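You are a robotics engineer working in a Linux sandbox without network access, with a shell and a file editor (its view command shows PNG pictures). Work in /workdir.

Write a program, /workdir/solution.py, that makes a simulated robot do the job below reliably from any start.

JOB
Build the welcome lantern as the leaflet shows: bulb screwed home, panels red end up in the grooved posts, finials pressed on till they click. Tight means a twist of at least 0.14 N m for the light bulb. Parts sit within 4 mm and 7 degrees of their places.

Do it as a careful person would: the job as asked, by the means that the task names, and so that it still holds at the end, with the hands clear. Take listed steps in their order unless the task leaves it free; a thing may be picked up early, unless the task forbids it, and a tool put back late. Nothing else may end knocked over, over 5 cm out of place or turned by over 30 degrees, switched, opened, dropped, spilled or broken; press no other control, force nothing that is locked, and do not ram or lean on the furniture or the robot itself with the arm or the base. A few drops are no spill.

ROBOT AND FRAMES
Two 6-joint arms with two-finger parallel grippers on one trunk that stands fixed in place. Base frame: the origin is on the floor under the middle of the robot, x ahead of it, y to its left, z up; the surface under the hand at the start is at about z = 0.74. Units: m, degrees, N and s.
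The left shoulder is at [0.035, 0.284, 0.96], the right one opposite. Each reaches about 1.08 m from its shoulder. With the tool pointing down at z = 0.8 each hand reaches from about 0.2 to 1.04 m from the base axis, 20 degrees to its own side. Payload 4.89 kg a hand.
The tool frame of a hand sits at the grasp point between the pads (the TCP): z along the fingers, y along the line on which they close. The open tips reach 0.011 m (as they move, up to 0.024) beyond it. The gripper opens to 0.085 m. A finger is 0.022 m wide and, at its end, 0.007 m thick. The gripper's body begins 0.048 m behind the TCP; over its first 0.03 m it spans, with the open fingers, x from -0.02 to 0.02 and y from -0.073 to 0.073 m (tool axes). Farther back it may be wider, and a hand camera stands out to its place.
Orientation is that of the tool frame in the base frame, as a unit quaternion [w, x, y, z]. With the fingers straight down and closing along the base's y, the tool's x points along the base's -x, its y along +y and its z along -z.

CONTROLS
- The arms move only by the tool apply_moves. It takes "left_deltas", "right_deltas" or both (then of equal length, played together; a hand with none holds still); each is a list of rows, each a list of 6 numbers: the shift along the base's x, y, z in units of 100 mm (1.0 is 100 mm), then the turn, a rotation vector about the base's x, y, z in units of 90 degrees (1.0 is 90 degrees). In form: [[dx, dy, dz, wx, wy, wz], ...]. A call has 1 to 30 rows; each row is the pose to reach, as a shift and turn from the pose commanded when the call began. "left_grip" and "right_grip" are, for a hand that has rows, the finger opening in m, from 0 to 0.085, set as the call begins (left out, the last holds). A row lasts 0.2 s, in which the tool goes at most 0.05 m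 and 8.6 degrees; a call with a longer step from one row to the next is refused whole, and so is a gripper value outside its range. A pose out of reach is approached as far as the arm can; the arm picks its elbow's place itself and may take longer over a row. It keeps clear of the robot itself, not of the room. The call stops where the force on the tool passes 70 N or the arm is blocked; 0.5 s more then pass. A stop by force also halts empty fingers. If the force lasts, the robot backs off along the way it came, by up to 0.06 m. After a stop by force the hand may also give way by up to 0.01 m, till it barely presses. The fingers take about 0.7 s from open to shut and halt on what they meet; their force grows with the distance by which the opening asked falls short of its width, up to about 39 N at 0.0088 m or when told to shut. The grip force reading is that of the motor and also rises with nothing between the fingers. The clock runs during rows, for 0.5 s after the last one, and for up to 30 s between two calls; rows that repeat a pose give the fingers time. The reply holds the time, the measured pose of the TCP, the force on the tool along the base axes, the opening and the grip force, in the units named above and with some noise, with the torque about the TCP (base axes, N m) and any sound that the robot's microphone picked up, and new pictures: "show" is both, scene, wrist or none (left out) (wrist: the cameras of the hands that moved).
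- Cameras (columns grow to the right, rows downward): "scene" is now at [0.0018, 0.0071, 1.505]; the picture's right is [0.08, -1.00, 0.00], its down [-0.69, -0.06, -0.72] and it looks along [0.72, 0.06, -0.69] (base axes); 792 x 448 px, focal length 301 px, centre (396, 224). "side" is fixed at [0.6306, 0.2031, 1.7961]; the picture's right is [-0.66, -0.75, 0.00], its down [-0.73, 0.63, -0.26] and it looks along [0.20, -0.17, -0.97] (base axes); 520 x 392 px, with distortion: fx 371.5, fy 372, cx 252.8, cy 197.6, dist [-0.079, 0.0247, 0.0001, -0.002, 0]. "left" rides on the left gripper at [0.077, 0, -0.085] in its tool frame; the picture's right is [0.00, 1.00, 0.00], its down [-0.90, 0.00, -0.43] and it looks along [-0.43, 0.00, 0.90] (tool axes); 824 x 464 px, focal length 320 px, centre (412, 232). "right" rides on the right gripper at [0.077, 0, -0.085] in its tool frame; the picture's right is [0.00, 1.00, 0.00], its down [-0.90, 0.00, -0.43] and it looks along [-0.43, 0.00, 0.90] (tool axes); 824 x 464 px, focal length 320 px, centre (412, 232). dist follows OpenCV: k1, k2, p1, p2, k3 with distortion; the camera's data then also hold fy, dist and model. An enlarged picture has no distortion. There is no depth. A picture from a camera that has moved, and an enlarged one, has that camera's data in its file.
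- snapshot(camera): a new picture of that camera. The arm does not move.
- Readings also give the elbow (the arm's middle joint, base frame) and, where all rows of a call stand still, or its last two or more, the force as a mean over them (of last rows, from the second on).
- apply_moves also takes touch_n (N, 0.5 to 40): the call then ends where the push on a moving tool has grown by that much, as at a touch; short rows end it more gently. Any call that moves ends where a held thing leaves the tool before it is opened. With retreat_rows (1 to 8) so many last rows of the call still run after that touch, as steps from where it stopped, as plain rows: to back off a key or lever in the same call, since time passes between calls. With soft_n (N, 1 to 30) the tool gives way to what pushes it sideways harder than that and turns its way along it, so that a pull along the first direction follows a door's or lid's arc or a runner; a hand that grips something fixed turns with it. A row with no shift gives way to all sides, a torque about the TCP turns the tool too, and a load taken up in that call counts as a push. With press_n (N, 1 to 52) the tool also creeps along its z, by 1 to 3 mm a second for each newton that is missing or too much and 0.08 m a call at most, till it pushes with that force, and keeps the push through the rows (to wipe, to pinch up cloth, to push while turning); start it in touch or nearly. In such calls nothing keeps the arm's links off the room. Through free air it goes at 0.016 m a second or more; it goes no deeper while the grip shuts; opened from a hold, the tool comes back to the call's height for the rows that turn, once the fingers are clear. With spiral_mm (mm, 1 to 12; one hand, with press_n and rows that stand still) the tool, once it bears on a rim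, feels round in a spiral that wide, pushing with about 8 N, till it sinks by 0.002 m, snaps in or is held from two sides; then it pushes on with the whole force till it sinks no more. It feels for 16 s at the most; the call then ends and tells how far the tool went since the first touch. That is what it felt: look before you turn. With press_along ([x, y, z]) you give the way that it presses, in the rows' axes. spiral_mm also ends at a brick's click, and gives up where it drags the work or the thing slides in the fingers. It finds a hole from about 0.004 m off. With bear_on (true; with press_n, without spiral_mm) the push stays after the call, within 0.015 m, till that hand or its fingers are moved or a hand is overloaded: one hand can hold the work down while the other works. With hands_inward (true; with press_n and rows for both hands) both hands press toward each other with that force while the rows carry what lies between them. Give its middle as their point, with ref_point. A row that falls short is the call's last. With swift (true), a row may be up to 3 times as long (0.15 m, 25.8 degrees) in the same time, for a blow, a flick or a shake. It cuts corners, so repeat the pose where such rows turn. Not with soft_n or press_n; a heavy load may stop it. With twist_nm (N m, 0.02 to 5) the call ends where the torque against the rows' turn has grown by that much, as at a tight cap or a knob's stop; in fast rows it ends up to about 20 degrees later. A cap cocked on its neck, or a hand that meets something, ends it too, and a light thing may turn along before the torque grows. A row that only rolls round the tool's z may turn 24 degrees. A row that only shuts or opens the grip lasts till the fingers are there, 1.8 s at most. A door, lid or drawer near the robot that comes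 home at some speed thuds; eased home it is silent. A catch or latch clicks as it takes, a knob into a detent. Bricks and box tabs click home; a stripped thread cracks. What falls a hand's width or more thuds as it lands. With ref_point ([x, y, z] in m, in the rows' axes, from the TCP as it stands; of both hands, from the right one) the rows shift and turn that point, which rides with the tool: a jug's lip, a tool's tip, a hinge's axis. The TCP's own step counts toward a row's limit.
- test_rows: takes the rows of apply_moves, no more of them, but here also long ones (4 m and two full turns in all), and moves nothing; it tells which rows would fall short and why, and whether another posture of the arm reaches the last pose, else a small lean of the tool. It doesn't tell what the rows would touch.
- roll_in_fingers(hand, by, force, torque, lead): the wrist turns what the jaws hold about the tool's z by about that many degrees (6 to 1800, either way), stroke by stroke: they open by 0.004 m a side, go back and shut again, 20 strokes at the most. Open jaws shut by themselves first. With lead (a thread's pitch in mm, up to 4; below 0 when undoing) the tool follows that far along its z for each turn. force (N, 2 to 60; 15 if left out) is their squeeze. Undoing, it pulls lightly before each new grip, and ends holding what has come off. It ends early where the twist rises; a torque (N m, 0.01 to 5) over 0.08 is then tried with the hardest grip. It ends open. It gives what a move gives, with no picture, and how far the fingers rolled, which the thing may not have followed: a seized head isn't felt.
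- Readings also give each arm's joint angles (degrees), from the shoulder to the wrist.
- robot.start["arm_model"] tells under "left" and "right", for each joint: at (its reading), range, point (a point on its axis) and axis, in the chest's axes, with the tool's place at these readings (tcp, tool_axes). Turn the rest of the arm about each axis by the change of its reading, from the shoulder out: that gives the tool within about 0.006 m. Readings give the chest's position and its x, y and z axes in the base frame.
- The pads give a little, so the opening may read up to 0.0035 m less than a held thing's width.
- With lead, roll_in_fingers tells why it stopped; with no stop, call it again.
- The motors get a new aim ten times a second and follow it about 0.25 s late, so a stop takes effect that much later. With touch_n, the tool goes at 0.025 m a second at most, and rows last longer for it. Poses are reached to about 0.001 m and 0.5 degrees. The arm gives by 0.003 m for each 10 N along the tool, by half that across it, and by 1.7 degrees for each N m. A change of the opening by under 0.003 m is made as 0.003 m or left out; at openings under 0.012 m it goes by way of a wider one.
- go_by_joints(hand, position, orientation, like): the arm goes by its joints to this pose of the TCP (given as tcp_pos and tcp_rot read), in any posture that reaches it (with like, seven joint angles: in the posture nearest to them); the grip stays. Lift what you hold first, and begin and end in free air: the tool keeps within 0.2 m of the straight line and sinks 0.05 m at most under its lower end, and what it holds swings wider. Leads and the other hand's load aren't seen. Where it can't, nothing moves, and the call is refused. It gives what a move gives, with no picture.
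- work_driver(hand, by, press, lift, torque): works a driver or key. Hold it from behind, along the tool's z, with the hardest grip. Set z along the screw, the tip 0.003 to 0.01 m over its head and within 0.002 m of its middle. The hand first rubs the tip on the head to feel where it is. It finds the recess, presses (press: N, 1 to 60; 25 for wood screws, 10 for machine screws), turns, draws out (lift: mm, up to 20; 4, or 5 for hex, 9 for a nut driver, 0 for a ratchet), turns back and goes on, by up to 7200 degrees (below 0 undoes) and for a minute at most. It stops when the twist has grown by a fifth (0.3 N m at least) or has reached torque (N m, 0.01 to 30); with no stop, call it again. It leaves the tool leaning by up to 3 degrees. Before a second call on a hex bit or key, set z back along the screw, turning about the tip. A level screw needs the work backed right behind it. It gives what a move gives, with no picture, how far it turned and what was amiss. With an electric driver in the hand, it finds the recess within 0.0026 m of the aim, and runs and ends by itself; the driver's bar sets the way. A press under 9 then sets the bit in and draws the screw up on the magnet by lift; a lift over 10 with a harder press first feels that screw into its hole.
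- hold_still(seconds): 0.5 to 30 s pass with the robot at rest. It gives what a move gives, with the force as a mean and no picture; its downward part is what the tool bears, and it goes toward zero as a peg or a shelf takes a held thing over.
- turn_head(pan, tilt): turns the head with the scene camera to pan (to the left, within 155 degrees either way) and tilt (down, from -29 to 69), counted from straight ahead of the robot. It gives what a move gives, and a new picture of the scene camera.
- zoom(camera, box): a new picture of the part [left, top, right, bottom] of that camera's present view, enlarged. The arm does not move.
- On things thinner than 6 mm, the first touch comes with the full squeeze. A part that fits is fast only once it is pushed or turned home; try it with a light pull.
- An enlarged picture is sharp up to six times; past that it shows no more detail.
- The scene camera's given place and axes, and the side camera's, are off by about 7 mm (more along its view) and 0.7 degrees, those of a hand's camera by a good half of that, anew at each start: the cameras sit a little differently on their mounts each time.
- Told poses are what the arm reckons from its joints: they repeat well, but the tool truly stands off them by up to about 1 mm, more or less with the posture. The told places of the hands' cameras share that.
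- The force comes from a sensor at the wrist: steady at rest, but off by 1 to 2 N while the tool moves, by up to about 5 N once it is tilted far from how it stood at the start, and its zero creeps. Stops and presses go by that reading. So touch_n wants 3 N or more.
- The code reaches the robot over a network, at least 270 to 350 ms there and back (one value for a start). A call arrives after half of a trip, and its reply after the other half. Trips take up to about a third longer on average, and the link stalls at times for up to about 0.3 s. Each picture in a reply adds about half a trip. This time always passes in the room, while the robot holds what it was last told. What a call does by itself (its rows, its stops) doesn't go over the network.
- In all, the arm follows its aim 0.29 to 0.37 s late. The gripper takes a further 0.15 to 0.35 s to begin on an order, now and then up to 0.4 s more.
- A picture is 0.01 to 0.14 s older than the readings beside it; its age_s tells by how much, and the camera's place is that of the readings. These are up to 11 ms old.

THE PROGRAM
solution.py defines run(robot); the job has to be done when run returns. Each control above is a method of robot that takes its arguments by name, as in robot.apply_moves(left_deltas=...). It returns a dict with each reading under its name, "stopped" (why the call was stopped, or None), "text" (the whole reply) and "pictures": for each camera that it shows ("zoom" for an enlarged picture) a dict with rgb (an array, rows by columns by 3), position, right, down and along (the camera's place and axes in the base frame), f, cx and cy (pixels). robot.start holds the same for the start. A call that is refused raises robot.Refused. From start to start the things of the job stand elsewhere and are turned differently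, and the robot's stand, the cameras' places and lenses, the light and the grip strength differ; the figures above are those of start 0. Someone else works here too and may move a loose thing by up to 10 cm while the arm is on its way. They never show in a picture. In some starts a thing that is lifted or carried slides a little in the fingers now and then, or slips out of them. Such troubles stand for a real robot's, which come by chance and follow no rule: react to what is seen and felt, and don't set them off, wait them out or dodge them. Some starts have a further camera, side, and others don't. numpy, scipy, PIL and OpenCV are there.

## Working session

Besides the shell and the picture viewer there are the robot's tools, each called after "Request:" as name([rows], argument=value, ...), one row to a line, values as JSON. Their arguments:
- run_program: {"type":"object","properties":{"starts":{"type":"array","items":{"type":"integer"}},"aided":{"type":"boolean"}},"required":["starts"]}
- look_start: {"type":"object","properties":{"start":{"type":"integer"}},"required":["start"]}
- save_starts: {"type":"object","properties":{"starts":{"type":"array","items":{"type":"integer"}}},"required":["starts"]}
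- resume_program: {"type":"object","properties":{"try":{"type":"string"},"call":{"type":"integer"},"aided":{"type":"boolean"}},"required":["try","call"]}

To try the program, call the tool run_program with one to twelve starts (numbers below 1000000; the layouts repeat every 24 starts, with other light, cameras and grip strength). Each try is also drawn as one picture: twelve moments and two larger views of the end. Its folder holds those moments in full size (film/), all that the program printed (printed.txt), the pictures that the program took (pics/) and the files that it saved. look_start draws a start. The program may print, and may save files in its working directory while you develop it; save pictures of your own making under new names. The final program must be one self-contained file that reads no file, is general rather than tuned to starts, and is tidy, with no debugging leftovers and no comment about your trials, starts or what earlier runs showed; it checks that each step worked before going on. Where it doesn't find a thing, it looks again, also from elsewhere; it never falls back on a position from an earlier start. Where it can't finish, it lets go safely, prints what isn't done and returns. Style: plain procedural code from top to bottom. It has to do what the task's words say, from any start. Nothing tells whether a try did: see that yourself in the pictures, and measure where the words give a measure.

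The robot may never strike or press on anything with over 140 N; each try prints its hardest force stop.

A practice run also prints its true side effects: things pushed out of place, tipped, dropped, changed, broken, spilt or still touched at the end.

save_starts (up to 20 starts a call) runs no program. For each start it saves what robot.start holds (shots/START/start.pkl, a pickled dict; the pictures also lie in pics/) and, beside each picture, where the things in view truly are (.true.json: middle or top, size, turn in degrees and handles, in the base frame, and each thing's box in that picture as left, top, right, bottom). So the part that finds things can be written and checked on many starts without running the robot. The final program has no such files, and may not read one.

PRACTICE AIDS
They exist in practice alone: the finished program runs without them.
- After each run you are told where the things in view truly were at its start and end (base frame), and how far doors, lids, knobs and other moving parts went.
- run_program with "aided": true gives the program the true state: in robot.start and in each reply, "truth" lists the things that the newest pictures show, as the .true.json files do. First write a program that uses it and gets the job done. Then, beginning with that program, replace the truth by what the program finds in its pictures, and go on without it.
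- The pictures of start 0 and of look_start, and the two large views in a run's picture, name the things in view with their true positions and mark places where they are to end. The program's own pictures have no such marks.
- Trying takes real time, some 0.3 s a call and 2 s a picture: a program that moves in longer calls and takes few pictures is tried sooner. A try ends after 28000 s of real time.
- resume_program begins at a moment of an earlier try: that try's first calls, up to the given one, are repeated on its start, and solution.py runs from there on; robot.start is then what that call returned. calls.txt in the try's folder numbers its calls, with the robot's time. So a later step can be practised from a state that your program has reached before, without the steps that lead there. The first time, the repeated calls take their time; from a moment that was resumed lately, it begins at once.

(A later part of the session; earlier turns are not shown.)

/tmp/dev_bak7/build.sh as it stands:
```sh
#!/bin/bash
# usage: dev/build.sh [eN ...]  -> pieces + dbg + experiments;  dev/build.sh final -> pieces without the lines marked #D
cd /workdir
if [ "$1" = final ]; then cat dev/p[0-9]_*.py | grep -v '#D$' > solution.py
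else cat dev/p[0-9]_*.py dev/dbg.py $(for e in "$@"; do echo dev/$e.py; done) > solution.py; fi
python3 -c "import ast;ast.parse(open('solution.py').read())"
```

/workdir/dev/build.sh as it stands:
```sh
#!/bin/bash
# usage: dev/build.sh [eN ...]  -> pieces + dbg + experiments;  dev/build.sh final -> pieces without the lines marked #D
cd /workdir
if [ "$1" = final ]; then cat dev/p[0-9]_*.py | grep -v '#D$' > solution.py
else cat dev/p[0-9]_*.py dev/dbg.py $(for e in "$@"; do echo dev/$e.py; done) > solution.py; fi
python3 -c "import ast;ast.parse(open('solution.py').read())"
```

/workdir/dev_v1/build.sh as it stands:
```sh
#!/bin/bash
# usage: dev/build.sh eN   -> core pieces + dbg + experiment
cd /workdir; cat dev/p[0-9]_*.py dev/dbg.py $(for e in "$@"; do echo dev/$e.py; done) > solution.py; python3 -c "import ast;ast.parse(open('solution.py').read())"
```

```bash
cd /workdir && cat dev/e15.py && grep -n "now\['stopped'\]" dev/p*.py | head; dev/build.sh e15 && wc -l solution.py
```

```text
# practice: the fingers are opened on purpose somewhere in a carry
DROP = {'panel': 0.4, 'post': 0.25, 'frame': 0.3, 'bulb': 0.25, 'ring': 0.3, 'finial': 0.3}
_play, _pick_up = play, pick_up
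def pick_up(hand, name, grip):
    rng = now.setdefault('rng', np.random.default_rng(int(now['robot'].start['left_tcp_pos'][0] * 1e4) + int(now['robot'].start['right_tcp_pos'][1] * -1e4)))
    first = name not in now.setdefault('had', set()); now['had'].add(name)
    now['doom'] = int(rng.integers(6, 36)) if first and rng.random() < DROP.get(kind_of(name), 0) else None
    _pick_up(hand, name, grip)
def play(hand, poses, grip=None, **options):
    k = now.get('doom')
    if hand not in held or k is None or 'touch_n' in options or len(poses) < 4:
        if 'touch_n' in options and hand in held: now['doom'] = None
        return _play(hand, poses, grip, **options)
    if k >= len(poses) - 1:
        now['doom'] = max(k - len(poses), 1); return _play(hand, poses, grip, **options)
    _play(hand, poses[:k], grip); now['doom'] = None
    name, g = held.pop(hand); log('DROPPED', name, 'at', fmt(tool(hand) @ g))
    _play(hand, poses[k:k + 4], opening(hand) + 0.012)
    raise Trouble(f'the {kind_of(name)} was dropped for practice')
dev/p6_fallen.py:67:    log('   shove', name, hand, fmt(G @ DOWN), motion.round(3), 'went', (tool(hand) - G)[:3, 3].round(3), now['stopped'], force(hand)) #D
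2341 solution.py
```

Request:
run_program(starts=[108,109,110,111,112,113,114,115,116,117,118,119], aided=true)

```text
start 108: the program ran to its end; ended at 2037 s after 635 calls; force stops 0; side effects: wl post3 on the floor; picture: runs/040_start108/film.png
truly, at the start (base frame, m): lantern base middle [0.789, -0.055, 0.768], turned -79.0 degrees; brass ring middle [0.983, -0.052, 0.747], turned -8.0 degrees; grooved post middle [0.891, 0.315, 0.828], turned -97.0 degrees; silk panel middle [0.872, -0.22, 0.809], turned 13.0 degrees; grooved post middle [0.885, 0.265, 0.828], turned -7.0 degrees; silk panel middle [0.883, -0.268, 0.809], turned 13.0 degrees; grooved post middle [0.879, 0.215, 0.828], turned -97.0 degrees; silk panel middle [0.894, -0.317, 0.809], turned 13.0 degrees; grooved post middle [0.873, 0.166, 0.828], turned 83.0 degrees; silk panel middle [0.904, -0.36, 0.809], turned 13.0 degrees; top frame middle [0.69, 0.288, 0.758], turned -107.0 degrees; light bulb middle [0.982, 0.207, 0.756], turned -107.0 degrees; brass finial middle [0.784, 0.065, 0.749], turned -80.0 degrees; brass finial middle [0.689, -0.235, 0.749], turned 166.0 degrees; brass finial middle [0.736, -0.269, 0.749], turned -105.0 degrees; brass finial middle [0.644, -0.226, 0.749], turned 76.0 degrees
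truly, at the end (base frame, m): lantern base middle [0.709, 0.001, 0.768], turned -81.0 degrees; brass ring middle [0.71, 0.0, 0.777], turned -20.0 degrees; grooved post middle [0.664, -0.063, 0.836], turned 9.0 degrees; silk panel middle [0.872, -0.22, 0.809], turned 13.0 degrees; grooved post middle [0.773, -0.044, 0.836], turned 99.0 degrees; silk panel middle [0.883, -0.268, 0.809], turned 13.0 degrees; grooved post middle [0.608, 0.598, 0.01], turned 78.0 degrees; silk panel middle [0.894, -0.317, 0.809], turned 13.0 degrees; grooved post middle [0.646, 0.046, 0.836], turned -81.0 degrees; silk panel middle [0.904, -0.36, 0.809], turned 13.0 degrees; top frame middle [0.69, 0.288, 0.758], turned -107.0 degrees; light bulb middle [0.709, 0.001, 0.815], turned 143.0 degrees; brass finial middle [0.75, 0.407, 0.749], turned -68.0 degrees; brass finial middle [0.689, -0.235, 0.749], turned 166.0 degrees; brass finial middle [0.736, -0.269, 0.749], turned -105.0 degrees; brass finial middle [0.644, -0.226, 0.749], turned 76.0 degrees
post 3: the post slipped out of the fingers
post 3: the post is not where it was seen
post 3: the post is not where it was seen
post 3: the post is not where it was seen
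post 3: the post is not where it was seen
post 3: the post is not where it was seen
post 3: the post is not where it was seen
post 3: the post is not where it was seen
post 3: the post is not where it was seen
post 3: the post is not where it was seen
post 3: the post is not where it was seen
post 3: the post is not where it was seen
Not done: frame, panel 1, panel 2, panel 3, panel 4, post 3, finial 1, finial 2, finial 3, finial 4

start 109: the program ran to its end; ended at 1744 s after 537 calls; force stops 0; side effects: wl post4 on the floor; picture: runs/040_start109/film.png
truly, at the start (base frame, m): lantern base middle [0.881, 0.085, 0.768], turned -10.0 degrees; brass ring middle [0.689, -0.043, 0.747], turned -151.0 degrees; grooved post middle [0.952, 0.499, 0.828], turned -98.0 degrees; silk panel middle [0.911, -0.126, 0.809], turned 8.0 degrees; grooved post middle [0.945, 0.449, 0.828], turned -8.0 degrees; silk panel middle [0.918, -0.175, 0.809], turned 8.0 degrees; grooved post middle [0.938, 0.4, 0.828], turned -98.0 degrees; silk panel middle [0.926, -0.225, 0.809], turned 8.0 degrees; grooved post middle [0.931, 0.35, 0.828], turned 82.0 degrees; silk panel middle [0.932, -0.269, 0.809], turned 8.0 degrees; top frame middle [0.703, 0.332, 0.758], turned -78.0 degrees; light bulb middle [0.976, 0.26, 0.756], turned 60.0 degrees; brass finial middle [0.672, 0.142, 0.749], turned -116.0 degrees; brass finial middle [1.005, -0.014, 0.749], turned -122.0 degrees; brass finial middle [0.751, -0.215, 0.749], turned -10.0 degrees; brass finial middle [0.862, -0.37, 0.749], turned -99.0 degrees
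truly, at the end (base frame, m): lantern base middle [0.71, -0.001, 0.768], turned -12.0 degrees; brass ring middle [0.71, -0.002, 0.777], turned -135.0 degrees; grooved post middle [0.752, -0.066, 0.836], turned 78.0 degrees; silk panel middle [0.911, -0.126, 0.809], turned 8.0 degrees; grooved post middle [0.645, -0.044, 0.836], turned -11.0 degrees; silk panel middle [0.918, -0.175, 0.809], turned 8.0 degrees; grooved post middle [0.667, 0.063, 0.836], turned -102.0 degrees; silk panel middle [0.926, -0.225, 0.809], turned 8.0 degrees; grooved post middle [0.432, -0.047, 0.01], turned 152.0 degrees; silk panel middle [0.932, -0.269, 0.809], turned 8.0 degrees; top frame middle [0.703, 0.332, 0.758], turned -78.0 degrees; light bulb middle [0.71, -0.001, 0.815], turned 32.0 degrees; brass finial middle [0.672, 0.142, 0.749], turned -116.0 degrees; brass finial middle [1.005, -0.014, 0.749], turned -122.0 degrees; brass finial middle [0.751, -0.215, 0.749], turned -10.0 degrees; brass finial middle [0.862, -0.37, 0.749], turned -99.0 degrees
post 1: the post was dropped for practice
post 1: the post is not where it was seen
post 1: the post is not where it was seen
post 1: the post is not where it was seen
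post 1: the post is not where it was seen
post 1: the post is not where it was seen
post 1: the post is not where it was seen
post 1: the post is not where it was seen
post 1: the post is not where it was seen
post 1: the post is not where it was seen
post 1: the post is not where it was seen
post 1: the post is not where it was seen
Not done: frame, panel 1, panel 2, panel 3, panel 4, post 1, finial 1, finial 2, finial 3, finial 4

start 110: the program ran to its end; ended at 2044 s after 781 calls; force stops 0; side effects: none; picture: runs/040_start110/film.png
truly, at the start (base frame, m): lantern base middle [0.857, 0.028, 0.768], turned 90.0 degrees; brass ring middle [0.67, -0.131, 0.747], turned 97.0 degrees; grooved post middle [0.971, 0.379, 0.828], turned -100.0 degrees; silk panel middle [0.889, -0.198, 0.809], turned 25.0 degrees; grooved post middle [0.962, 0.33, 0.828], turned -10.0 degrees; silk panel middle [0.91, -0.243, 0.809], turned 25.0 degrees; grooved post middle [0.954, 0.28, 0.828], turned -100.0 degrees; silk panel middle [0.931, -0.288, 0.809], turned 25.0 degrees; grooved post middle [0.946, 0.231, 0.828], turned 80.0 degrees; silk panel middle [0.949, -0.329, 0.809], turned 25.0 degrees; top frame middle [0.729, 0.309, 0.758], turned -89.0 degrees; light bulb middle [0.652, 0.11, 0.756], turned -165.0 degrees; brass finial middle [0.832, -0.088, 0.749], turned -107.0 degrees; brass finial middle [0.788, -0.165, 0.749], turned 47.0 degrees; brass finial middle [0.736, -0.175, 0.752], turned -109.0 degrees; brass finial middle [0.624, -0.317, 0.749], turned -103.0 degrees
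truly, at the end (base frame, m): lantern base middle [0.711, 0.0, 0.768], turned 96.0 degrees; brass ring middle [0.711, 0.0, 0.777], turned 76.0 degrees; grooved post middle [0.662, -0.061, 0.836], turned 5.0 degrees; silk panel middle [0.717, -0.054, 0.834], turned 6.0 degrees; grooved post middle [0.65, 0.049, 0.836], turned -84.0 degrees; silk panel middle [0.705, 0.054, 0.834], turned 6.0 degrees; grooved post middle [0.76, 0.06, 0.836], turned -176.0 degrees; silk panel middle [0.765, 0.005, 0.834], turned 96.0 degrees; grooved post middle [0.772, -0.049, 0.836], turned 96.0 degrees; silk panel middle [0.656, -0.005, 0.834], turned 96.0 degrees; top frame middle [0.711, 0.0, 0.904], turned -84.0 degrees; light bulb middle [0.711, 0.0, 0.815], turned -161.0 degrees; brass finial middle [0.65, 0.049, 0.921], turned -11.0 degrees; brass finial middle [0.662, -0.061, 0.921], turned -158.0 degrees; brass finial middle [0.772, -0.049, 0.921], turned -100.0 degrees; brass finial middle [0.76, 0.06, 0.921], turned 176.0 degrees
post 1: the post was dropped for practice
post 1: the post is not where it was seen
post 2: the post was dropped for practice
post 3: the post was dropped for practice
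frame: the frame was dropped for practice
The lantern is built.

start 111: the program ran to its end; ended at 1138 s after 358 calls; force stops 0; side effects: none; picture: runs/040_start111/film.png
truly, at the start (base frame, m): lantern base middle [0.805, 0.129, 0.768], turned -172.0 degrees; brass ring middle [0.652, 0.229, 0.747], turned 24.0 degrees; grooved post middle [0.866, 0.536, 0.828], turned -72.0 degrees; silk panel middle [0.814, -0.137, 0.809], turned 0.0 degrees; grooved post middle [0.881, 0.489, 0.828], turned 18.0 degrees; silk panel middle [0.814, -0.187, 0.809], turned 0.0 degrees; grooved post middle [0.897, 0.441, 0.828], turned -72.0 degrees; silk panel middle [0.814, -0.237, 0.809], turned 0.0 degrees; grooved post middle [0.912, 0.393, 0.828], turned 108.0 degrees; silk panel middle [0.814, -0.282, 0.809], turned 0.0 degrees; top frame middle [0.714, 0.393, 0.758], turned -82.0 degrees; light bulb middle [0.979, 0.24, 0.756], turned -81.0 degrees; brass finial middle [0.686, 0.159, 0.749], turned 69.0 degrees; brass finial middle [0.961, -0.033, 0.749], turned -116.0 degrees; brass finial middle [0.839, -0.052, 0.749], turned -91.0 degrees; brass finial middle [1.015, -0.138, 0.749], turned -79.0 degrees
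truly, at the end (base frame, m): lantern base middle [0.71, 0.0, 0.768], turned -172.0 degrees; brass ring middle [0.71, -0.001, 0.777], turned 38.0 degrees; grooved post middle [0.866, 0.536, 0.828], turned -72.0 degrees; silk panel middle [0.814, -0.137, 0.809], turned 0.0 degrees; grooved post middle [0.881, 0.489, 0.828], turned 18.0 degrees; silk panel middle [0.814, -0.187, 0.809], turned 0.0 degrees; grooved post middle [0.897, 0.441, 0.828], turned -72.0 degrees; silk panel middle [0.814, -0.237, 0.809], turned 0.0 degrees; grooved post middle [0.912, 0.393, 0.828], turned 108.0 degrees; silk panel middle [0.814, -0.282, 0.809], turned 0.0 degrees; top frame middle [0.714, 0.393, 0.758], turned -82.0 degrees; light bulb middle [0.661, 0.261, 0.746], turned 118.0 degrees; brass finial middle [0.686, 0.159, 0.749], turned 69.0 degrees; brass finial middle [0.961, -0.033, 0.749], turned -116.0 degrees; brass finial middle [0.839, -0.052, 0.749], turned -91.0 degrees; brass finial middle [1.015, -0.138, 0.749], turned -79.0 degrees
bulb: the bulb was dropped for practice
bulb: the bulb stands on its head, where it cannot be taken safely
bulb: the bulb stands on its head, where it cannot be taken safely
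bulb: the bulb is not where it was seen
bulb: the bulb stands on its head, where it cannot be taken safely
bulb: the bulb stands on its head, where it cannot be taken safely
bulb: the bulb stands on its head, where it cannot be taken safely
bulb: the bulb stands on its head, where it cannot be taken safely
bulb: the bulb stands on its head, where it cannot be taken safely
bulb: the bulb stands on its head, where it cannot be taken safely
bulb: the bulb is not where it was seen
bulb: the bulb stands on its head, where it cannot be taken safely
Not done: frame, panel 1, panel 2, panel 3, panel 4, post 1, post 2, post 3, post 4, finial 1, finial 2, finial 3, finial 4, bulb

start 112: the program ran to its end; ended at 1830 s after 717 calls; force stops 0; side effects: none; picture: runs/040_start112/film.png
truly, at the start (base frame, m): lantern base middle [0.782, 0.05, 0.768], turned -115.0 degrees; brass ring middle [0.697, -0.106, 0.747], turned 103.0 degrees; grooved post middle [0.936, 0.435, 0.828], turned -84.0 degrees; silk panel middle [0.926, -0.154, 0.809], turned -25.0 degrees; grooved post middle [0.941, 0.385, 0.828], turned 6.0 degrees; silk panel middle [0.906, -0.2, 0.809], turned -25.0 degrees; grooved post middle [0.946, 0.336, 0.828], turned -84.0 degrees; silk panel middle [0.885, -0.245, 0.809], turned -25.0 degrees; grooved post middle [0.952, 0.286, 0.828], turned 96.0 degrees; silk panel middle [0.866, -0.285, 0.809], turned -25.0 degrees; top frame middle [0.798, 0.282, 0.758], turned -94.0 degrees; light bulb middle [0.947, 0.031, 0.756], turned 113.0 degrees; brass finial middle [0.599, 0.102, 0.749], turned -146.0 degrees; brass finial middle [0.631, -0.013, 0.749], turned -2.0 degrees; brass finial middle [0.622, -0.247, 0.752], turned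 -106.0 degrees; brass finial middle [0.685, -0.219, 0.749], turned 9.0 degrees
truly, at the end (base frame, m): lantern base middle [0.71, 0.0, 0.768], turned -128.0 degrees; brass ring middle [0.709, -0.001, 0.777], turned 137.0 degrees; grooved post middle [0.72, -0.077, 0.836], turned 52.0 degrees; silk panel middle [0.667, 0.034, 0.834], turned 52.0 degrees; grooved post middle [0.787, 0.01, 0.836], turned 143.0 degrees; silk panel middle [0.754, -0.033, 0.834], turned 53.0 degrees; grooved post middle [0.7, 0.077, 0.836], turned -129.0 degrees; silk panel middle [0.745, 0.044, 0.834], turned -38.0 degrees; grooved post middle [0.633, -0.01, 0.836], turned -38.0 degrees; silk panel middle [0.676, -0.044, 0.834], turned -38.0 degrees; top frame middle [0.711, -0.001, 0.904], turned -128.0 degrees; light bulb middle [0.71, 0.0, 0.815], turned 171.0 degrees; brass finial middle [0.7, 0.077, 0.921], turned 157.0 degrees; brass finial middle [0.633, -0.01, 0.921], turned -114.0 degrees; brass finial middle [0.72, -0.077, 0.921], turned -88.0 degrees; brass finial middle [0.787, 0.01, 0.921], turned 174.0 degrees
panel 3: the panel was dropped for practice
finial 1: the finial was dropped for practice
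finial 3: the finial was dropped for practice
The lantern is built.

start 113: the program ran to its end; ended at 3060 s after 1127 calls; force stops 0; side effects: none; picture: runs/040_start113/film.png
truly, at the start (base frame, m): lantern base middle [0.822, 0.045, 0.768], turned 86.0 degrees; brass ring middle [0.654, -0.076, 0.747], turned -93.0 degrees; grooved post middle [0.874, 0.377, 0.828], turned -85.0 degrees; silk panel middle [0.926, -0.155, 0.809], turned -4.0 degrees; grooved post middle [0.878, 0.327, 0.828], turned 5.0 degrees; silk panel middle [0.923, -0.205, 0.809], turned -4.0 degrees; grooved post middle [0.882, 0.277, 0.828], turned -85.0 degrees; silk panel middle [0.919, -0.255, 0.809], turned -4.0 degrees; grooved post middle [0.886, 0.227, 0.828], turned 95.0 degrees; silk panel middle [0.917, -0.3, 0.809], turned -4.0 degrees; top frame middle [0.689, 0.281, 0.758], turned -111.0 degrees; light bulb middle [0.985, 0.118, 0.756], turned -86.0 degrees; brass finial middle [0.699, -0.012, 0.749], turned -43.0 degrees; brass finial middle [0.932, -0.064, 0.749], turned 33.0 degrees; brass finial middle [0.782, -0.214, 0.749], turned 13.0 degrees; brass finial middle [0.813, -0.315, 0.749], turned -154.0 degrees
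truly, at the end (base frame, m): lantern base middle [0.711, 0.0, 0.768], turned 96.0 degrees; brass ring middle [0.711, -0.001, 0.777], turned -114.0 degrees; grooved post middle [0.65, 0.049, 0.836], turned -84.0 degrees; silk panel middle [0.717, -0.055, 0.834], turned 6.0 degrees; grooved post middle [0.771, -0.049, 0.836], turned 96.0 degrees; silk panel middle [0.656, -0.004, 0.834], turned 96.0 degrees; grooved post middle [0.76, 0.061, 0.836], turned -174.0 degrees; silk panel middle [0.765, 0.006, 0.834], turned 96.0 degrees; grooved post middle [0.662, -0.06, 0.836], turned 6.0 degrees; silk panel middle [0.705, 0.055, 0.834], turned 5.0 degrees; top frame middle [0.71, 0.001, 0.904], turned -84.0 degrees; light bulb middle [0.711, 0.0, 0.815], turned 155.0 degrees; brass finial middle [0.771, -0.049, 0.921], turned -94.0 degrees; brass finial middle [0.76, 0.061, 0.921], turned -78.0 degrees; brass finial middle [0.662, -0.06, 0.921], turned 6.0 degrees; brass finial middle [0.65, 0.049, 0.921], turned 140.0 degrees
base: the finial slipped out of the fingers
post 3: the post was dropped for practice
post 4: the post was dropped for practice
panel 3: the panel was dropped for practice
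panel 3: the panel is not where it was seen
panel 3: the panel is not where it was seen
panel 3: the panel is not where it was seen
panel 4: the fingers did not close on the panel
panel 4: the fingers did not close on the panel
panel 4: the fingers did not close on the panel
panel 3: the panel is not where it was seen
finial 1: the finial cannot be brought to its place
finial 2: the finial slipped out of the fingers
The lantern is built.

start 114: the program ran to its end; ended at 1876 s after 710 calls; force stops 0; side effects: none; picture: runs/040_start114/film.png
truly, at the start (base frame, m): lantern base middle [0.791, 0.049, 0.768], turned -86.0 degrees; brass ring middle [0.642, 0.199, 0.747], turned -83.0 degrees; grooved post middle [0.951, 0.478, 0.828], turned -115.0 degrees; silk panel middle [0.884, -0.094, 0.809], turned 3.0 degrees; grooved post middle [0.931, 0.432, 0.828], turned -25.0 degrees; silk panel middle [0.886, -0.144, 0.809], turned 3.0 degrees; grooved post middle [0.91, 0.387, 0.828], turned -115.0 degrees; silk panel middle [0.889, -0.193, 0.809], turned 3.0 degrees; grooved post middle [0.889, 0.341, 0.828], turned 65.0 degrees; silk panel middle [0.891, -0.238, 0.809], turned 3.0 degrees; top frame middle [0.722, 0.345, 0.758], turned -87.0 degrees; light bulb middle [0.94, 0.125, 0.756], turned -117.0 degrees; brass finial middle [0.734, -0.12, 0.749], turned -65.0 degrees; brass finial middle [0.647, -0.011, 0.749], turned -68.0 degrees; brass finial middle [0.682, -0.194, 0.752], turned -104.0 degrees; brass finial middle [0.647, -0.303, 0.749], turned -80.0 degrees
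truly, at the end (base frame, m): lantern base middle [0.71, 0.0, 0.768], turned -83.0 degrees; brass ring middle [0.71, 0.001, 0.777], turned -63.0 degrees; grooved post middle [0.771, -0.048, 0.836], turned 97.0 degrees; silk panel middle [0.717, -0.055, 0.834], turned 7.0 degrees; grooved post middle [0.649, 0.048, 0.836], turned -83.0 degrees; silk panel middle [0.704, 0.055, 0.834], turned 7.0 degrees; grooved post middle [0.758, 0.061, 0.836], turned -173.0 degrees; silk panel middle [0.764, 0.006, 0.834], turned 97.0 degrees; grooved post middle [0.662, -0.061, 0.836], turned 7.0 degrees; silk panel middle [0.655, -0.007, 0.834], turned 96.0 degrees; top frame middle [0.709, 0.0, 0.904], turned -83.0 degrees; light bulb middle [0.71, 0.0, 0.815], turned 66.0 degrees; brass finial middle [0.662, -0.061, 0.921], turned -8.0 degrees; brass finial middle [0.758, 0.061, 0.921], turned -39.0 degrees; brass finial middle [0.771, -0.048, 0.921], turned -103.0 degrees; brass finial middle [0.649, 0.048, 0.921], turned -148.0 degrees
bulb: the bulb was dropped for practice
frame: the frame was dropped for practice
finial 3: the finial is not where it was seen
The lantern is built.

start 115: the program ran to its end; ended at 1630 s after 643 calls; force stops 0; side effects: none; picture: runs/040_start115/film.png
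truly, at the start (base frame, m): lantern base middle [0.875, 0.046, 0.768], turned -95.0 degrees; brass ring middle [0.729, 0.107, 0.747], turned 138.0 degrees; grooved post middle [0.91, 0.5, 0.828], turned -98.0 degrees; silk panel middle [0.798, -0.096, 0.809], turned 9.0 degrees; grooved post middle [0.903, 0.45, 0.828], turned -8.0 degrees; silk panel middle [0.806, -0.145, 0.809], turned 9.0 degrees; grooved post middle [0.896, 0.401, 0.828], turned -98.0 degrees; silk panel middle [0.814, -0.195, 0.809], turned 9.0 degrees; grooved post middle [0.89, 0.351, 0.828], turned 82.0 degrees; silk panel middle [0.82, -0.239, 0.809], turned 9.0 degrees; top frame middle [0.725, 0.417, 0.758], turned -64.0 degrees; light bulb middle [0.915, 0.218, 0.756], turned 119.0 degrees; brass finial middle [0.699, -0.127, 0.749], turned 15.0 degrees; brass finial middle [0.717, -0.008, 0.749], turned -24.0 degrees; brass finial middle [0.619, -0.135, 0.752], turned -65.0 degrees; brass finial middle [0.744, -0.317, 0.749], turned 131.0 degrees
truly, at the end (base frame, m): lantern base middle [0.7, 0.04, 0.768], turned -95.0 degrees; brass ring middle [0.701, 0.04, 0.777], turned 132.0 degrees; grooved post middle [0.751, -0.019, 0.836], turned 85.0 degrees; silk panel middle [0.696, -0.014, 0.834], turned -4.0 degrees; grooved post middle [0.759, 0.09, 0.836], turned 175.0 degrees; silk panel middle [0.705, 0.094, 0.834], turned -5.0 degrees; grooved post middle [0.65, 0.099, 0.836], turned -95.0 degrees; silk panel middle [0.754, 0.036, 0.834], turned 86.0 degrees; grooved post middle [0.641, -0.01, 0.836], turned -5.0 degrees; silk panel middle [0.645, 0.045, 0.834], turned 86.0 degrees; top frame middle [0.7, 0.041, 0.904], turned -95.0 degrees; light bulb middle [0.7,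 0.04, 0.815], turned -177.0 degrees; brass finial middle [0.65, 0.099, 0.921], turned -34.0 degrees; brass finial middle [0.759, 0.09, 0.921], turned 143.0 degrees; brass finial middle [0.641, -0.01, 0.921], turned -53.0 degrees; brass finial middle [0.751, -0.019, 0.921], turned -165.0 degrees
The lantern is built.

start 116: the program ran to its end; ended at 1790 s after 702 calls; force stops 0; side effects: none; picture: runs/040_start116/film.png
truly, at the start (base frame, m): lantern base middle [0.838, 0.049, 0.768], turned 174.0 degrees; brass ring middle [0.683, -0.268, 0.747], turned -63.0 degrees; grooved post middle [0.956, 0.448, 0.828], turned -116.0 degrees; silk panel middle [0.912, -0.128, 0.809], turned 6.0 degrees; grooved post middle [0.934, 0.403, 0.828], turned -26.0 degrees; silk panel middle [0.918, -0.178, 0.809], turned 6.0 degrees; grooved post middle [0.912, 0.358, 0.828], turned -116.0 degrees; silk panel middle [0.923, -0.227, 0.809], turned 6.0 degrees; grooved post middle [0.89, 0.313, 0.828], turned 64.0 degrees; silk panel middle [0.928, -0.272, 0.809], turned 6.0 degrees; top frame middle [0.678, 0.317, 0.758], turned -86.0 degrees; light bulb middle [0.701, 0.179, 0.756], turned 83.0 degrees; brass finial middle [0.653, 0.086, 0.749], turned 127.0 degrees; brass finial middle [0.712, -0.082, 0.749], turned 40.0 degrees; brass finial middle [0.669, -0.2, 0.749], turned -28.0 degrees; brass finial middle [0.688, -0.369, 0.749], turned 114.0 degrees
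truly, at the end (base frame, m): lantern base middle [0.71, -0.001, 0.768], turned 172.0 degrees; brass ring middle [0.71, -0.001, 0.777], turned -49.0 degrees; grooved post middle [0.663, 0.061, 0.836], turned -99.0 degrees; silk panel middle [0.704, -0.054, 0.834], turned -7.0 degrees; grooved post middle [0.772, 0.047, 0.836], turned 172.0 degrees; silk panel middle [0.655, 0.007, 0.834], turned 83.0 degrees; grooved post middle [0.758, -0.062, 0.836], turned 82.0 degrees; silk panel middle [0.766, -0.008, 0.834], turned 82.0 degrees; grooved post middle [0.648, -0.048, 0.836], turned -7.0 degrees; silk panel middle [0.719, 0.054, 0.834], turned -7.0 degrees; top frame middle [0.71, 0.0, 0.904], turned -97.0 degrees; light bulb middle [0.71, -0.001, 0.815], turned 174.0 degrees; brass finial middle [0.648, -0.048, 0.921], turned 8.0 degrees; brass finial middle [0.663, 0.061, 0.921], turned 9.0 degrees; brass finial middle [0.758, -0.062, 0.921], turned -157.0 degrees; brass finial middle [0.772, 0.047, 0.921], turned -159.0 degrees
base: the finial was dropped for practice
The lantern is built.

start 117: the program ran to its end; ended at 2879 s after 1022 calls; force stops 0; side effects: wl finial4 on the floor; picture: runs/040_start117/film.png
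truly, at the start (base frame, m): lantern base middle [0.858, 0.078, 0.768], turned 174.0 degrees; brass ring middle [0.716, 0.032, 0.747], turned -93.0 degrees; grooved post middle [0.959, 0.408, 0.828], turned -103.0 degrees; silk panel middle [0.915, -0.144, 0.809], turned 10.0 degrees; grooved post middle [0.947, 0.359, 0.828], turned -13.0 degrees; silk panel middle [0.923, -0.194, 0.809], turned 10.0 degrees; grooved post middle [0.936, 0.31, 0.828], turned -103.0 degrees; silk panel middle [0.932, -0.243, 0.809], turned 10.0 degrees; grooved post middle [0.925, 0.262, 0.828], turned 77.0 degrees; silk panel middle [0.939, -0.287, 0.809], turned 10.0 degrees; top frame middle [0.707, 0.301, 0.758], turned -96.0 degrees; light bulb middle [0.73, 0.161, 0.756], turned 69.0 degrees; brass finial middle [0.815, -0.089, 0.749], turned 33.0 degrees; brass finial middle [0.652, 0.0, 0.749], turned 7.0 degrees; brass finial middle [0.703, -0.162, 0.749], turned 83.0 degrees; brass finial middle [0.767, -0.336, 0.749], turned -3.0 degrees
truly, at the end (base frame, m): lantern base middle [0.71, 0.0, 0.768], turned 168.0 degrees; brass ring middle [0.71, 0.0, 0.777], turned -143.0 degrees; grooved post middle [0.645, -0.042, 0.836], turned -12.0 degrees; silk panel middle [0.699, -0.053, 0.834], turned -12.0 degrees; grooved post middle [0.668, 0.065, 0.836], turned -103.0 degrees; silk panel middle [0.656, 0.012, 0.834], turned 78.0 degrees; grooved post middle [0.775, 0.043, 0.836], turned 167.0 degrees; silk panel middle [0.763, -0.011, 0.834], turned 78.0 degrees; grooved post middle [0.753, -0.065, 0.836], turned 78.0 degrees; silk panel middle [0.721, 0.054, 0.834], turned -12.0 degrees; top frame middle [0.71, 0.0, 0.904], turned -102.0 degrees; light bulb middle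 [0.71, 0.0, 0.815], turned 151.0 degrees; brass finial middle [0.645, -0.042, 0.921], turned -164.0 degrees; brass finial middle [0.668, 0.065, 0.921], turned 2.0 degrees; brass finial middle [0.753, -0.065, 0.921], turned -158.0 degrees; brass finial middle [0.038, -0.481, 0.009], turned 89.0 degrees
post 3: the post was dropped for practice
panel 2: the panel was dropped for practice
finial 2: the finial was dropped for practice
finial 4: the finial is not where it was seen
finial 4: the finial is not where it was seen
finial 4: the finial is out of reach
finial 4: the finial is not where it was seen
finial 4: the finial is not where it was seen
finial 4: the finial is not where it was seen
finial 4: the finial is not where it was seen
finial 4: the finial is not where it was seen
finial 4: the finial is not where it was seen
finial 4: the finial is not where it was seen
finial 4: the finial is not where it was seen
finial 4: the finial is not where it was seen
Not done: finial 4

start 118: the program ran to its end; ended at 2739 s after 1012 calls; force stops 0; side effects: none; picture: runs/040_start118/film.png
truly, at the start (base frame, m): lantern base middle [0.776, 0.069, 0.768], turned 106.0 degrees; brass ring middle [0.727, -0.107, 0.747], turned 4.0 degrees; grooved post middle [0.937, 0.417, 0.828], turned -91.0 degrees; silk panel middle [0.865, -0.193, 0.809], turned 24.0 degrees; grooved post middle [0.936, 0.367, 0.828], turned -1.0 degrees; silk panel middle [0.886, -0.239, 0.809], turned 24.0 degrees; grooved post middle [0.935, 0.317, 0.828], turned -91.0 degrees; silk panel middle [0.906, -0.285, 0.809], turned 24.0 degrees; grooved post middle [0.934, 0.267, 0.828], turned 89.0 degrees; silk panel middle [0.924, -0.325, 0.809], turned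 24.0 degrees; top frame middle [0.736, 0.331, 0.758], turned -77.0 degrees; light bulb middle [0.947, 0.102, 0.756], turned -35.0 degrees; brass finial middle [0.648, -0.154, 0.749], turned 61.0 degrees; brass finial middle [0.81, -0.054, 0.749], turned -6.0 degrees; brass finial middle [0.681, -0.261, 0.752], turned -107.0 degrees; brass finial middle [0.623, -0.383, 0.749], turned -179.0 degrees
truly, at the end (base frame, m): lantern base middle [0.71, 0.001, 0.768], turned 94.0 degrees; brass ring middle [0.71, 0.0, 0.777], turned 38.0 degrees; grooved post middle [0.659, -0.058, 0.836], turned 4.0 degrees; silk panel middle [0.714, -0.055, 0.834], turned 4.0 degrees; grooved post middle [0.652, 0.052, 0.836], turned -86.0 degrees; silk panel middle [0.707, 0.056, 0.834], turned 4.0 degrees; grooved post middle [0.761, 0.06, 0.836], turned -176.0 degrees; silk panel middle [0.655, -0.003, 0.834], turned 94.0 degrees; grooved post middle [0.769, -0.05, 0.836], turned 94.0 degrees; silk panel middle [0.766, 0.005, 0.834], turned 94.0 degrees; top frame middle [0.709, 0.002, 0.904], turned -86.0 degrees; light bulb middle [0.71, 0.001, 0.815], turned 11.0 degrees; brass finial middle [0.769, -0.05, 0.921], turned -168.0 degrees; brass finial middle [0.66, -0.058, 0.921], turned -166.0 degrees; brass finial middle [0.652, 0.052, 0.921], turned -123.0 degrees; brass finial middle [0.761, 0.06, 0.921], turned -43.0 degrees
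base: the ring is not where it was seen
panel 2: the panel slipped out of the fingers
panel 4: the panel was dropped for practice
finial 2: the finial was dropped for practice
finial 3: the finial was dropped for practice
finial 4: the finial is not where it was seen
finial 3: the finial slipped out of the fingers
finial 4: the finial is not where it was seen
finial 4: the finial is not where it was seen
The lantern is built.

start 119: the program ran to its end; ended at 2604 s after 866 calls; force stops 0; side effects: none; picture: runs/040_start119/film.png
truly, at the start (base frame, m): lantern base middle [0.762, -0.002, 0.768], turned -49.0 degrees; brass ring middle [0.666, -0.202, 0.747], turned -12.0 degrees; grooved post middle [0.97, 0.371, 0.828], turned -104.0 degrees; silk panel middle [0.916, -0.273, 0.809], turned 4.0 degrees; grooved post middle [0.958, 0.323, 0.828], turned -14.0 degrees; silk panel middle [0.92, -0.323, 0.809], turned 4.0 degrees; grooved post middle [0.947, 0.274, 0.828], turned -104.0 degrees; silk panel middle [0.923, -0.373, 0.809], turned 4.0 degrees; grooved post middle [0.935, 0.225, 0.828], turned 76.0 degrees; silk panel middle [0.926, -0.417, 0.809], turned 4.0 degrees; top frame middle [0.677, 0.246, 0.758], turned -98.0 degrees; light bulb middle [0.987, 0.144, 0.756], turned 134.0 degrees; brass finial middle [0.872, -0.189, 0.749], turned 164.0 degrees; brass finial middle [0.738, -0.152, 0.749], turned -74.0 degrees; brass finial middle [0.638, -0.271, 0.752], turned -61.0 degrees; brass finial middle [0.708, -0.463, 0.749], turned 2.0 degrees
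truly, at the end (base frame, m): lantern base middle [0.71, -0.001, 0.768], turned -61.0 degrees; brass ring middle [0.71, -0.001, 0.777], turned 17.0 degrees; grooved post middle [0.635, 0.022, 0.836], turned -61.0 degrees; silk panel middle [0.682, 0.048, 0.834], turned 29.0 degrees; grooved post middle [0.732, 0.074, 0.836], turned -150.0 degrees; silk panel middle [0.758, 0.027, 0.834], turned -61.0 degrees; grooved post middle [0.785, -0.022, 0.836], turned 119.0 degrees; silk panel middle [0.737, -0.049, 0.834], turned 30.0 degrees; grooved post middle [0.689, -0.076, 0.836], turned 29.0 degrees; silk panel middle [0.675, -0.003, 0.909], turned -113.0 degrees; top frame middle [0.677, 0.246, 0.758], turned -98.0 degrees; light bulb middle [0.71, -0.001, 0.815], turned 64.0 degrees; brass finial middle [0.872, -0.189, 0.749], turned 164.0 degrees; brass finial middle [0.738, -0.152, 0.749], turned -74.0 degrees; brass finial middle [0.638, -0.271, 0.752], turned -61.0 degrees; brass finial middle [0.708, -0.463, 0.749], turned 2.0 degrees
bulb: the bulb was dropped for practice
panel 1: the panel was dropped for practice
panel 1: the panel is out of reach
panel 1: the panel is out of reach
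panel 1: the panel is out of reach
panel 4: the panel was dropped for practice
panel 4: the panel is not where it was seen
panel 4: the panel is not where it was seen
panel 4: the panel is not where it was seen
panel 4: the panel is not where it was seen
panel 4: the panel is not where it was seen
panel 4: the panel is not where it was seen
panel 4: the panel is not where it was seen
panel 4: the panel is not where it was seen
panel 4: the panel is not where it was seen
panel 4: the panel is not where it was seen
panel 4: the panel is not where it was seen
Not done: frame, panel 4, finial 1, finial 2, finial 3, finial 4
```

```bash
cd /workdir; ls runs/040_start108 | head -30; grep -n "slipped" runs/040_start108/log.txt; awk '/post 3|post 2/{f=1} f' runs/040_start108/log.txt | head -90 | cut -c1-260
```

```text
calls.txt
film
film.png
log.txt
o007_examinefinial1.jpg
o008_examinefinial1.jpg
o009_examinefinial1.jpg
o010_examinebase.jpg
o011_examinebase.jpg
o012_examinebase.jpg
o013_baseagain.jpg
o014_examinering.jpg
o015_examinering.jpg
o016_examinering.jpg
o017_heldring.jpg
o018_heldring.jpg
o019_heldring.jpg
o020_heldring.jpg
o021_seatedring.jpg
o022_seatedring.jpg
o023_examinebulb.jpg
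o024_examinebulb.jpg
o025_examinebulb.jpg
o026_heldbulb.jpg
o027_heldbulb.jpg
o028_heldbulb.jpg
o029_heldbulb.jpg
o030_heldbulb.jpg
o031_heldbulb.jpg
o032_heldbulb.jpg
138:TROUBLE post 3 the post slipped out of the fingers
===== post 2 599.0
 47 t 610 examine post 2 left (0.872 0.165 0.892) yaw 173 lean 0>0 share 0.68 err [-1 -1  0] yaw 83 tilt 0
      grooves [[nan, nan, nan, nan], [1.19, nan, nan, 1.25]] 1.0 -1.0
 48 t 615 examine post 2 left (0.872 0.165 0.892) yaw 83 lean 0>0 share 0.85 err [-1 -1  0] yaw 83 tilt 0
      grooves [[nan, nan, nan, nan], [1.29, 1.19, nan, nan], [nan, nan, -0.03, nan]] 2.0 1.0
 49 t 621 examine post 2 left (0.872 0.166 0.892) yaw 83 lean 0>0 share 0.87 err [-1  0  0] yaw 83 tilt 0
   grip post 2 left (0.872 0.166 0.888) yaw 83 lean 0>-97 [0.0009 0.0448]
   closed on post 2 0.02 39.8 [0.4 0.7 0.1] off [ 0.0004  0.0006 -0.0001]
 53 t 648 held post 2 right (0.646 0.046 0.927) yaw -80 lean 0>99 share 0.82 err [-1  0  0] yaw -80 tilt 0
    in-hand [-0.2  0.1 -0.8] [ 0.2 -0.2 -0.5] base [-0.2 -1.1] cam [ 0.4 -0.2  0.7] share 0.85
   lowered post 2 left 0.0009 [0.3 0.6 0.3] side [-0.5 -0.   0.9]
 54 t 666 seated post 2 left (0.646 0.045 0.901) yaw -81 lean 0>46 share 0.84 err [-1 -1  1] yaw -81 tilt 0
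 55 t 666 seated post 2 right (0.644 0.045 0.900) yaw -80 lean 0>157 share 0.78 err [-2 -1  0] yaw -81 tilt 0
===== post 3 666.2
 56 t 675 examine post 3 left (0.878 0.214 0.892) yaw 173 lean 0>0 share 0.70 err [-1 -1  0] yaw -97 tilt 0
      grooves [[nan, nan, nan, nan], [-0.05, nan, nan, 0.02]] -1.0 1.0
 57 t 680 examine post 3 left (0.878 0.215 0.892) yaw -97 lean 0>0 share 0.85 err [-1  0  0] yaw -97 tilt 0
      grooves [[nan, nan, nan, nan], [nan, nan, -0.0, -0.03], [0.37, nan, nan, nan]] 2.0 1.0
 58 t 686 examine post 3 left (0.878 0.215 0.892) yaw -97 lean 0>0 share 0.77 err [-1  0  0] yaw -97 tilt 0
   grip post 3 left (0.878 0.215 0.888) yaw 83 lean 0>-97 [0.0006 0.0008]
   closed on post 3 0.02 40.4 [0.4 0.4 0.7] off [-0.0007 -0.0003 -0.0003]
      > apply_moves 703.8 stopped in row 6 (left hand): the held thing left the tool; the commanded pose is now the measured one []
SLIP post 3 at (0.872 0.173 0.941) yaw -125 lean 0>-153 after 4.2 s
TROUBLE post 3 the post slipped out of the fingers
STATE 246 714.2
===== search 714.2
      > apply_moves 717.8 None ['heard: thud, thud']
  still there? base (0.708 -0.000 0.770) yaw 99 lean 0>0 0.85
  still there? frame (0.689 0.287 0.762) yaw -107 lean 0>0 0.88
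  still there? panel rack (0.887 -0.291 0.740) yaw 13 lean 0>0 0.88
  still there? post rack (0.877 0.215 0.740) yaw 173 lean 0>0 0.92
    cand post 3 (0.917 -0.356 0.891) yaw -28 lean 21>-145 merit 0.31 share 0.34 0 err [ 272 -280   -5] yaw 9 tilt 0
  found post 3 (0.917 -0.356 0.891) yaw -28 lean 21>-145 score 0.65 err [ 272 -280   -5] yaw 9 tilt 0
  found finial 1 (0.741 0.410 0.748) yaw -8 lean 84>-8 merit 0.81 err [2 1 1] yaw -68 tilt 81
  found finial 2 (0.740 -0.262 0.748) yaw -115 lean 84>-115 merit 0.81 err [-1 -4  1] yaw -105 tilt 84
  found finial 3 (0.640 -0.229 0.740) yaw 30 lean 0>0 merit 0.80 err [-4 -3  3] yaw 76 tilt 84
  found finial 4 (0.691 -0.236 0.740) yaw 123 lean 0>0 merit 0.77 err [ 2 -1  3] yaw 166 tilt 84
===== post 3 756.7
 65 t 772 examine post 3 right (0.918 -0.356 0.891) yaw -28 lean 21>-145 share 0.15 err [ 272 -280   -5] yaw 9 tilt 0
TROUBLE post 3 the post is not where it was seen
STATE 265 779.5
===== search 779.5
  still there? base (0.708 -0.000 0.770) yaw 99 lean 0>0 0.83
  still there? frame (0.688 0.287 0.762) yaw -107 lean 0>0 0.89
  still there? panel rack (0.887 -0.291 0.740) yaw 13 lean 0>0 0.88
  still there? post rack (0.877 0.214 0.740) yaw 173 lean 0>0 0.9
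    cand post 3 (0.962 -0.337 0.773) yaw 30 lean 140>15 merit 0.31 share 0.39 0 err [ 258 -285  -14] yaw 9 tilt 0
    cand post 3 (0.889 -0.356 0.890) yaw -31 lean 32>-168 merit 0.30 share 0.34 0 err [ 258 -286    0] yaw 9 tilt 0
    cand post 3 (0.937 -0.346 0.908) yaw -116 lean 1>70 merit 0.28 share 0.32 0 err [ 272 -285    8] yaw 9 tilt 0
  found post 3 (0.962 -0.337 0.773) yaw 30 lean 140>15 score 0.70 err [ 258 -285  -14] yaw 9 tilt 0
  found finial 1 (0.738 -0.261 0.748) yaw -111 lean 84>-111 merit 0.82 err [-2 -3  1] yaw -105 tilt 84
  found finial 2 (0.739 0.404 0.748) yaw -4 lean 84>-4 merit 0.81 err [ 1 -4  1] yaw -68 tilt 81
  found finial 3 (0.649 -0.218 0.748) yaw -123 lean 84>-123 merit 0.80 err [-1 -2  1] yaw 76 tilt 84
  found finial 4 (0.676 -0.232 0.748) yaw -13 lean 84>-13 merit 0.78 err [-1  1  1] yaw 166 tilt 84
===== post 3 821.6
 72 t 838 examine post 3 right (0.870 -0.367 0.872) yaw 26 lean 40>-170 share 0.26 err [ 247 -297  -13] yaw 9 tilt 0
      ends [np.float64(0.26), np.float64(0.12)]
      grooves [[nan, nan, nan, nan], [nan, -0.03, nan, nan]] 0.0 -1.0
 73 t 842 examine post 3 right (0.871 -0.367 0.871) yaw -76 lean 40>-169 share 0.10 err [ 248 -296  -14] yaw 9 tilt 0
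TROUBLE post 3 the post is not where it was seen
STATE 286 849.1
===== search 849.1
  still there? base (0.708 -0.000 0.770) yaw 99 lean 0>0 0.84
  still there? frame (0.689 0.287 0.762) yaw -107 lean 0>0 0.86
  still there? panel rack (0.887 -0.291 0.740) yaw 13 lean 0>0 0.87
  still there? post rack (0.877 0.214 0.740) yaw 173 lean 0>0 0.9
  found finial 1 (0.741 0.409 0.748) yaw -8 lean 84>-8 merit 0.82 err [3 1 1] yaw -68 tilt 81
  found finial 2 (0.640 -0.229 0.740) yaw 107 lean 0>0 merit 0.81 err [-4 -3  3] yaw 76 tilt 84
  found finial 3 (0.740 -0.263 0.748) yaw -114 lean 84>-114 merit 0.80 err [-1 -5  1] yaw -105 tilt 84
  found finial 4 (0.681 -0.227 0.748) yaw -46 lean 84>-46 merit 0.79 err [ 0 -1  1] yaw 166 tilt 84
===== post 4 891.4
 80 t 906 examine post 4 left (0.884 0.264 0.892) yaw 173 lean 0>0 share 0.56 err [-1 -1  0] yaw -7 tilt 0
      grooves [[nan, nan, nan, nan], [-0.04, nan, nan, 1.33]] -1.0 -1.0
 81 t 911 examine post 4 left (0.884 0.264 0.892) yaw -7 lean 0>0 share 0.88 err [-1 -1  0] yaw -7 tilt 0
      grooves [[nan, nan, nan, nan], [nan, 1.32, -0.04, nan], [nan, 0.38, nan, nan]] 1.0 2.0
 82 t 915 examine post 4 left (0.885 0.264 0.892) yaw -7 lean 0>0 share 0.79 err [ 0 -1  0] yaw -7 tilt 0
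   grip post 4 left (0.885 0.264 0.888) yaw -97 lean 0>83 [0.0004 0.0342]
   closed on post 4 0.02 39.8 [-0.3  0.   0.6] off [ 0.0007 -0.0002 -0.0004]
 86 t 940 held post 4 right (0.771 -0.045 0.927) yaw 99 lean 1>24 share 0.82 err [0 0 0] yaw 99 tilt 0
    in-hand [-0.1  0.1 -0. ] [-0.1  0.3  0.1] base [0.9 0.8] cam [ 0.4 -0.3  0.8] share 0.83
   lowered post 4 left -0.0001 [-0.5  1.1 -0.2] side [ 0.2 -0.1 -0.1]
 87 t 958 seated post 4 left (0.773 -0.044 0.900) yaw 99 lean 0>63 share 0.86 err [0 0 0] yaw 99 tilt 0
 88 t 958 seated post 4 right (0.772 -0.044 0.900) yaw 99 lean 0>-155 share 0.81 err [-1  0  0] yaw 99 tilt 0
===== search 958.1
  still there? base (0.708 0.000 0.770) yaw 100 lean 0>0 0.81
  still there? frame (0.689 0.287 0.762) yaw -107 lean 0>0 0.89
  still there? panel rack (0.887 -0.291 0.740) yaw 13 lean 0>0 0.87
  still there? post rack (0.877 0.214 0.740) yaw 173 lean 0>0 0.92
    cand post 3 (0.906 -0.366 0.902) yaw -73 lean 21>-157 merit 0.32 share 0.36 0 err [ 155 -313    7] yaw 99 tilt 0
    cand post 3 (0.912 -0.365 0.886) yaw -24 lean 19>-159 merit 0.31 share 0.35 0 err [ 158 -313  -10] yaw 99 tilt 0
```

```bash
cd /workdir && sed -n 232,256p runs/040_start108/calls.txt | cut -c1-330; ls runs/040_start108 | grep -E "o0(5[6-9]|6[0-6])|v0(5[6-9]|6[0-6])"; ls runs/040_start108/film
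```

```text
232 686.1 s apply_moves
233 686.4 s zoom
234 688.8 s apply_moves
235 690.9 s apply_moves
236 692.2 s apply_moves
237 693.6 s apply_moves
238 694.9 s apply_moves
239 697.2 s apply_moves
240 699.6 s apply_moves
241 701.7 s apply_moves
242 703.8 s apply_moves
243 704.1 s zoom
244 707.6 s apply_moves
245 712.9 s apply_moves
246 714.2 s hold_still
247 717.8 s apply_moves
248 718.0 s snapshot
249 724.0 s apply_moves
250 724.2 s snapshot
251 730.2 s apply_moves
252 730.5 s snapshot
253 735.6 s apply_moves
254 738.9 s apply_moves
255 739.2 s snapshot
256 745.1 s apply_moves
o056_examinepost3.jpg
o057_examinepost3.jpg
o058_examinepost3.jpg
o065_examinepost3.jpg
v056_examinepost3.pkl
v057_examinepost3.pkl
v058_examinepost3.pkl
v059_survey.pkl
v060_survey.pkl
v061_survey.pkl
v062_survey.pkl
v063_survey.pkl
v064_survey.pkl
v065_examinepost3.pkl
v066_survey.pkl
00_0s.png
01_40s.png
02_117s.png
03_189s.png
04_266s.png
05_420s.png
06_654s.png
07_1023s.png
08_1210s.png
09_1419s.png
10_1769s.png
11_2037s.png
```

```bash
cd /workdir && grep -n "^def " dev/p*.py | awk -F'[: (]' '{printf "%s:%s ", $2, $4} END {print ""}' | fold -w 220; sed -n '/^def come_clear/,/^def [a-z_]*(.*/p;/^def feel_along/,/^$/p' dev/p*.py | head -80
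```

```text
51:unit 55:shift 61:turn 67:at 74:apply 78:placed 82:difference 87:apart 91:heading 95:lean 100:wrap 104:rise 112:pointing 119:shoulder 123:posture 139:wrist_bend 146:within_reach 154:arm_links 173:fingertip 179:gripper_
balls 218:kind_of 222:small_loose_parts 226:bulk_balls 235:distance_to 243:distance_to_things 252:inland 257:distance_to_table 261:parked 265:arm_balls 271:clearance 295:call 308:tool 315:opening 319:play 338:between 345
:straight 350:settle 359:set_grip 363:hazard 369:through 375:ways_out 388:route 432:travel 457:park 5:circle 10:oblong 14:grooved 20:lathe 24:shape 72:place_base 90:scenery 96:camera_at 105:view_of 115:project 120:onto_l
evel 128:take_picture 142:sample 147:behind_robot 155:behind_part 168:hidden 184:outline 207:across 216:contrast_gain 221:nearest_edges 236:nudge 240:adjust 277:refine 294:edge_maps 307:slide_to_match 331:likely_poses 33
7:best_fit 24:extent 28:middle 32:viewpoints 48:in_sight 53:look_from_elsewhere 71:calibrate 111:turn_about 117:lookalikes 130:read_ends 140:groove_marks 158:read_grooves 167:examine 195:inspect 206:watch 223:fit_base 22
9:onto_pin 238:fit_held 277:measure_held 5:lattice 9:border 14:ball 54:robot_mask 65:sort_colours 92:cover 100:claim 106:blank_out 113:blank_out_room 120:votes 130:evidence 136:likeness 143:improve 158:hot_spots 172:seat
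s 182:vacant 187:unsteadiness 199:stray_poses 214:candidates 233:find 257:find_table 274:enter 279:sorted_views 292:locate 320:look_round 40:gap_for 44:grips_for 75:strain 85:crowding 92:awkwardness 99:choose 138:pick_up
 163:nearer_hand 167:take 195:let_go 202:lower 211:free_spots 218:set_down 236:open_places 249:caught_in_frame 257:lay_aside 270:put_back 282:free_places 287:bring_over 302:insert 339:seat_of 349:check_standing 363:note_
if_seated 372:mount 5:on_fingertips 10:strokes 43:shove 79:flat_pose 83:flat_state 89:lies_flat 93:drag_costs 112:way_to_edge 137:choose_press 161:drag_stroke 179:drag_to_edge 203:rescue_panel 9:tool_over 23:find_base_ag
ain 36:bring_base_near 58:farthest 62:bulb_height 77:tighten_bulb 99:press_finial 119:get_to_know_the_table 132:look_again 152:next_step 176:feel_along 182:come_clear 204:run 
def feel_along(hand, goal):
    """A gentle straight move that goes as far as it can."""
    with contextlib.suppress(Trouble):
        straight(hand, goal, 0.006, touch_n=5 if hand in held else 10)

def come_clear():
    """Puts back what a hand holds, or else lowers it onto what is under it, and draws both hands away."""
    for hand in SIDE:
        if hand not in held and opening(hand) < 0.08 and tool(hand)[2, 3] < TABLE + 0.35:
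            feel_along(hand, shift(z=0.01) @ tool(hand) @ STANDOFF)
    for hand, (name, _) in list(held.items()):
        with contextlib.suppress(Trouble):
            park(OTHER[hand])
            put_back(hand)
        if hand in held:
            feel_along(hand, shift(z=-0.25) @ tool(hand))
        if hand in held:
            with contextlib.suppress(Trouble):
                let_go(hand)
            del things[name]
    for hand in SIDE:
        try:
            park(hand)
        except Trouble:
            feel_along(hand, shift(z=0.02) @ tool(hand) @ STANDOFF)


def run(robot):
```

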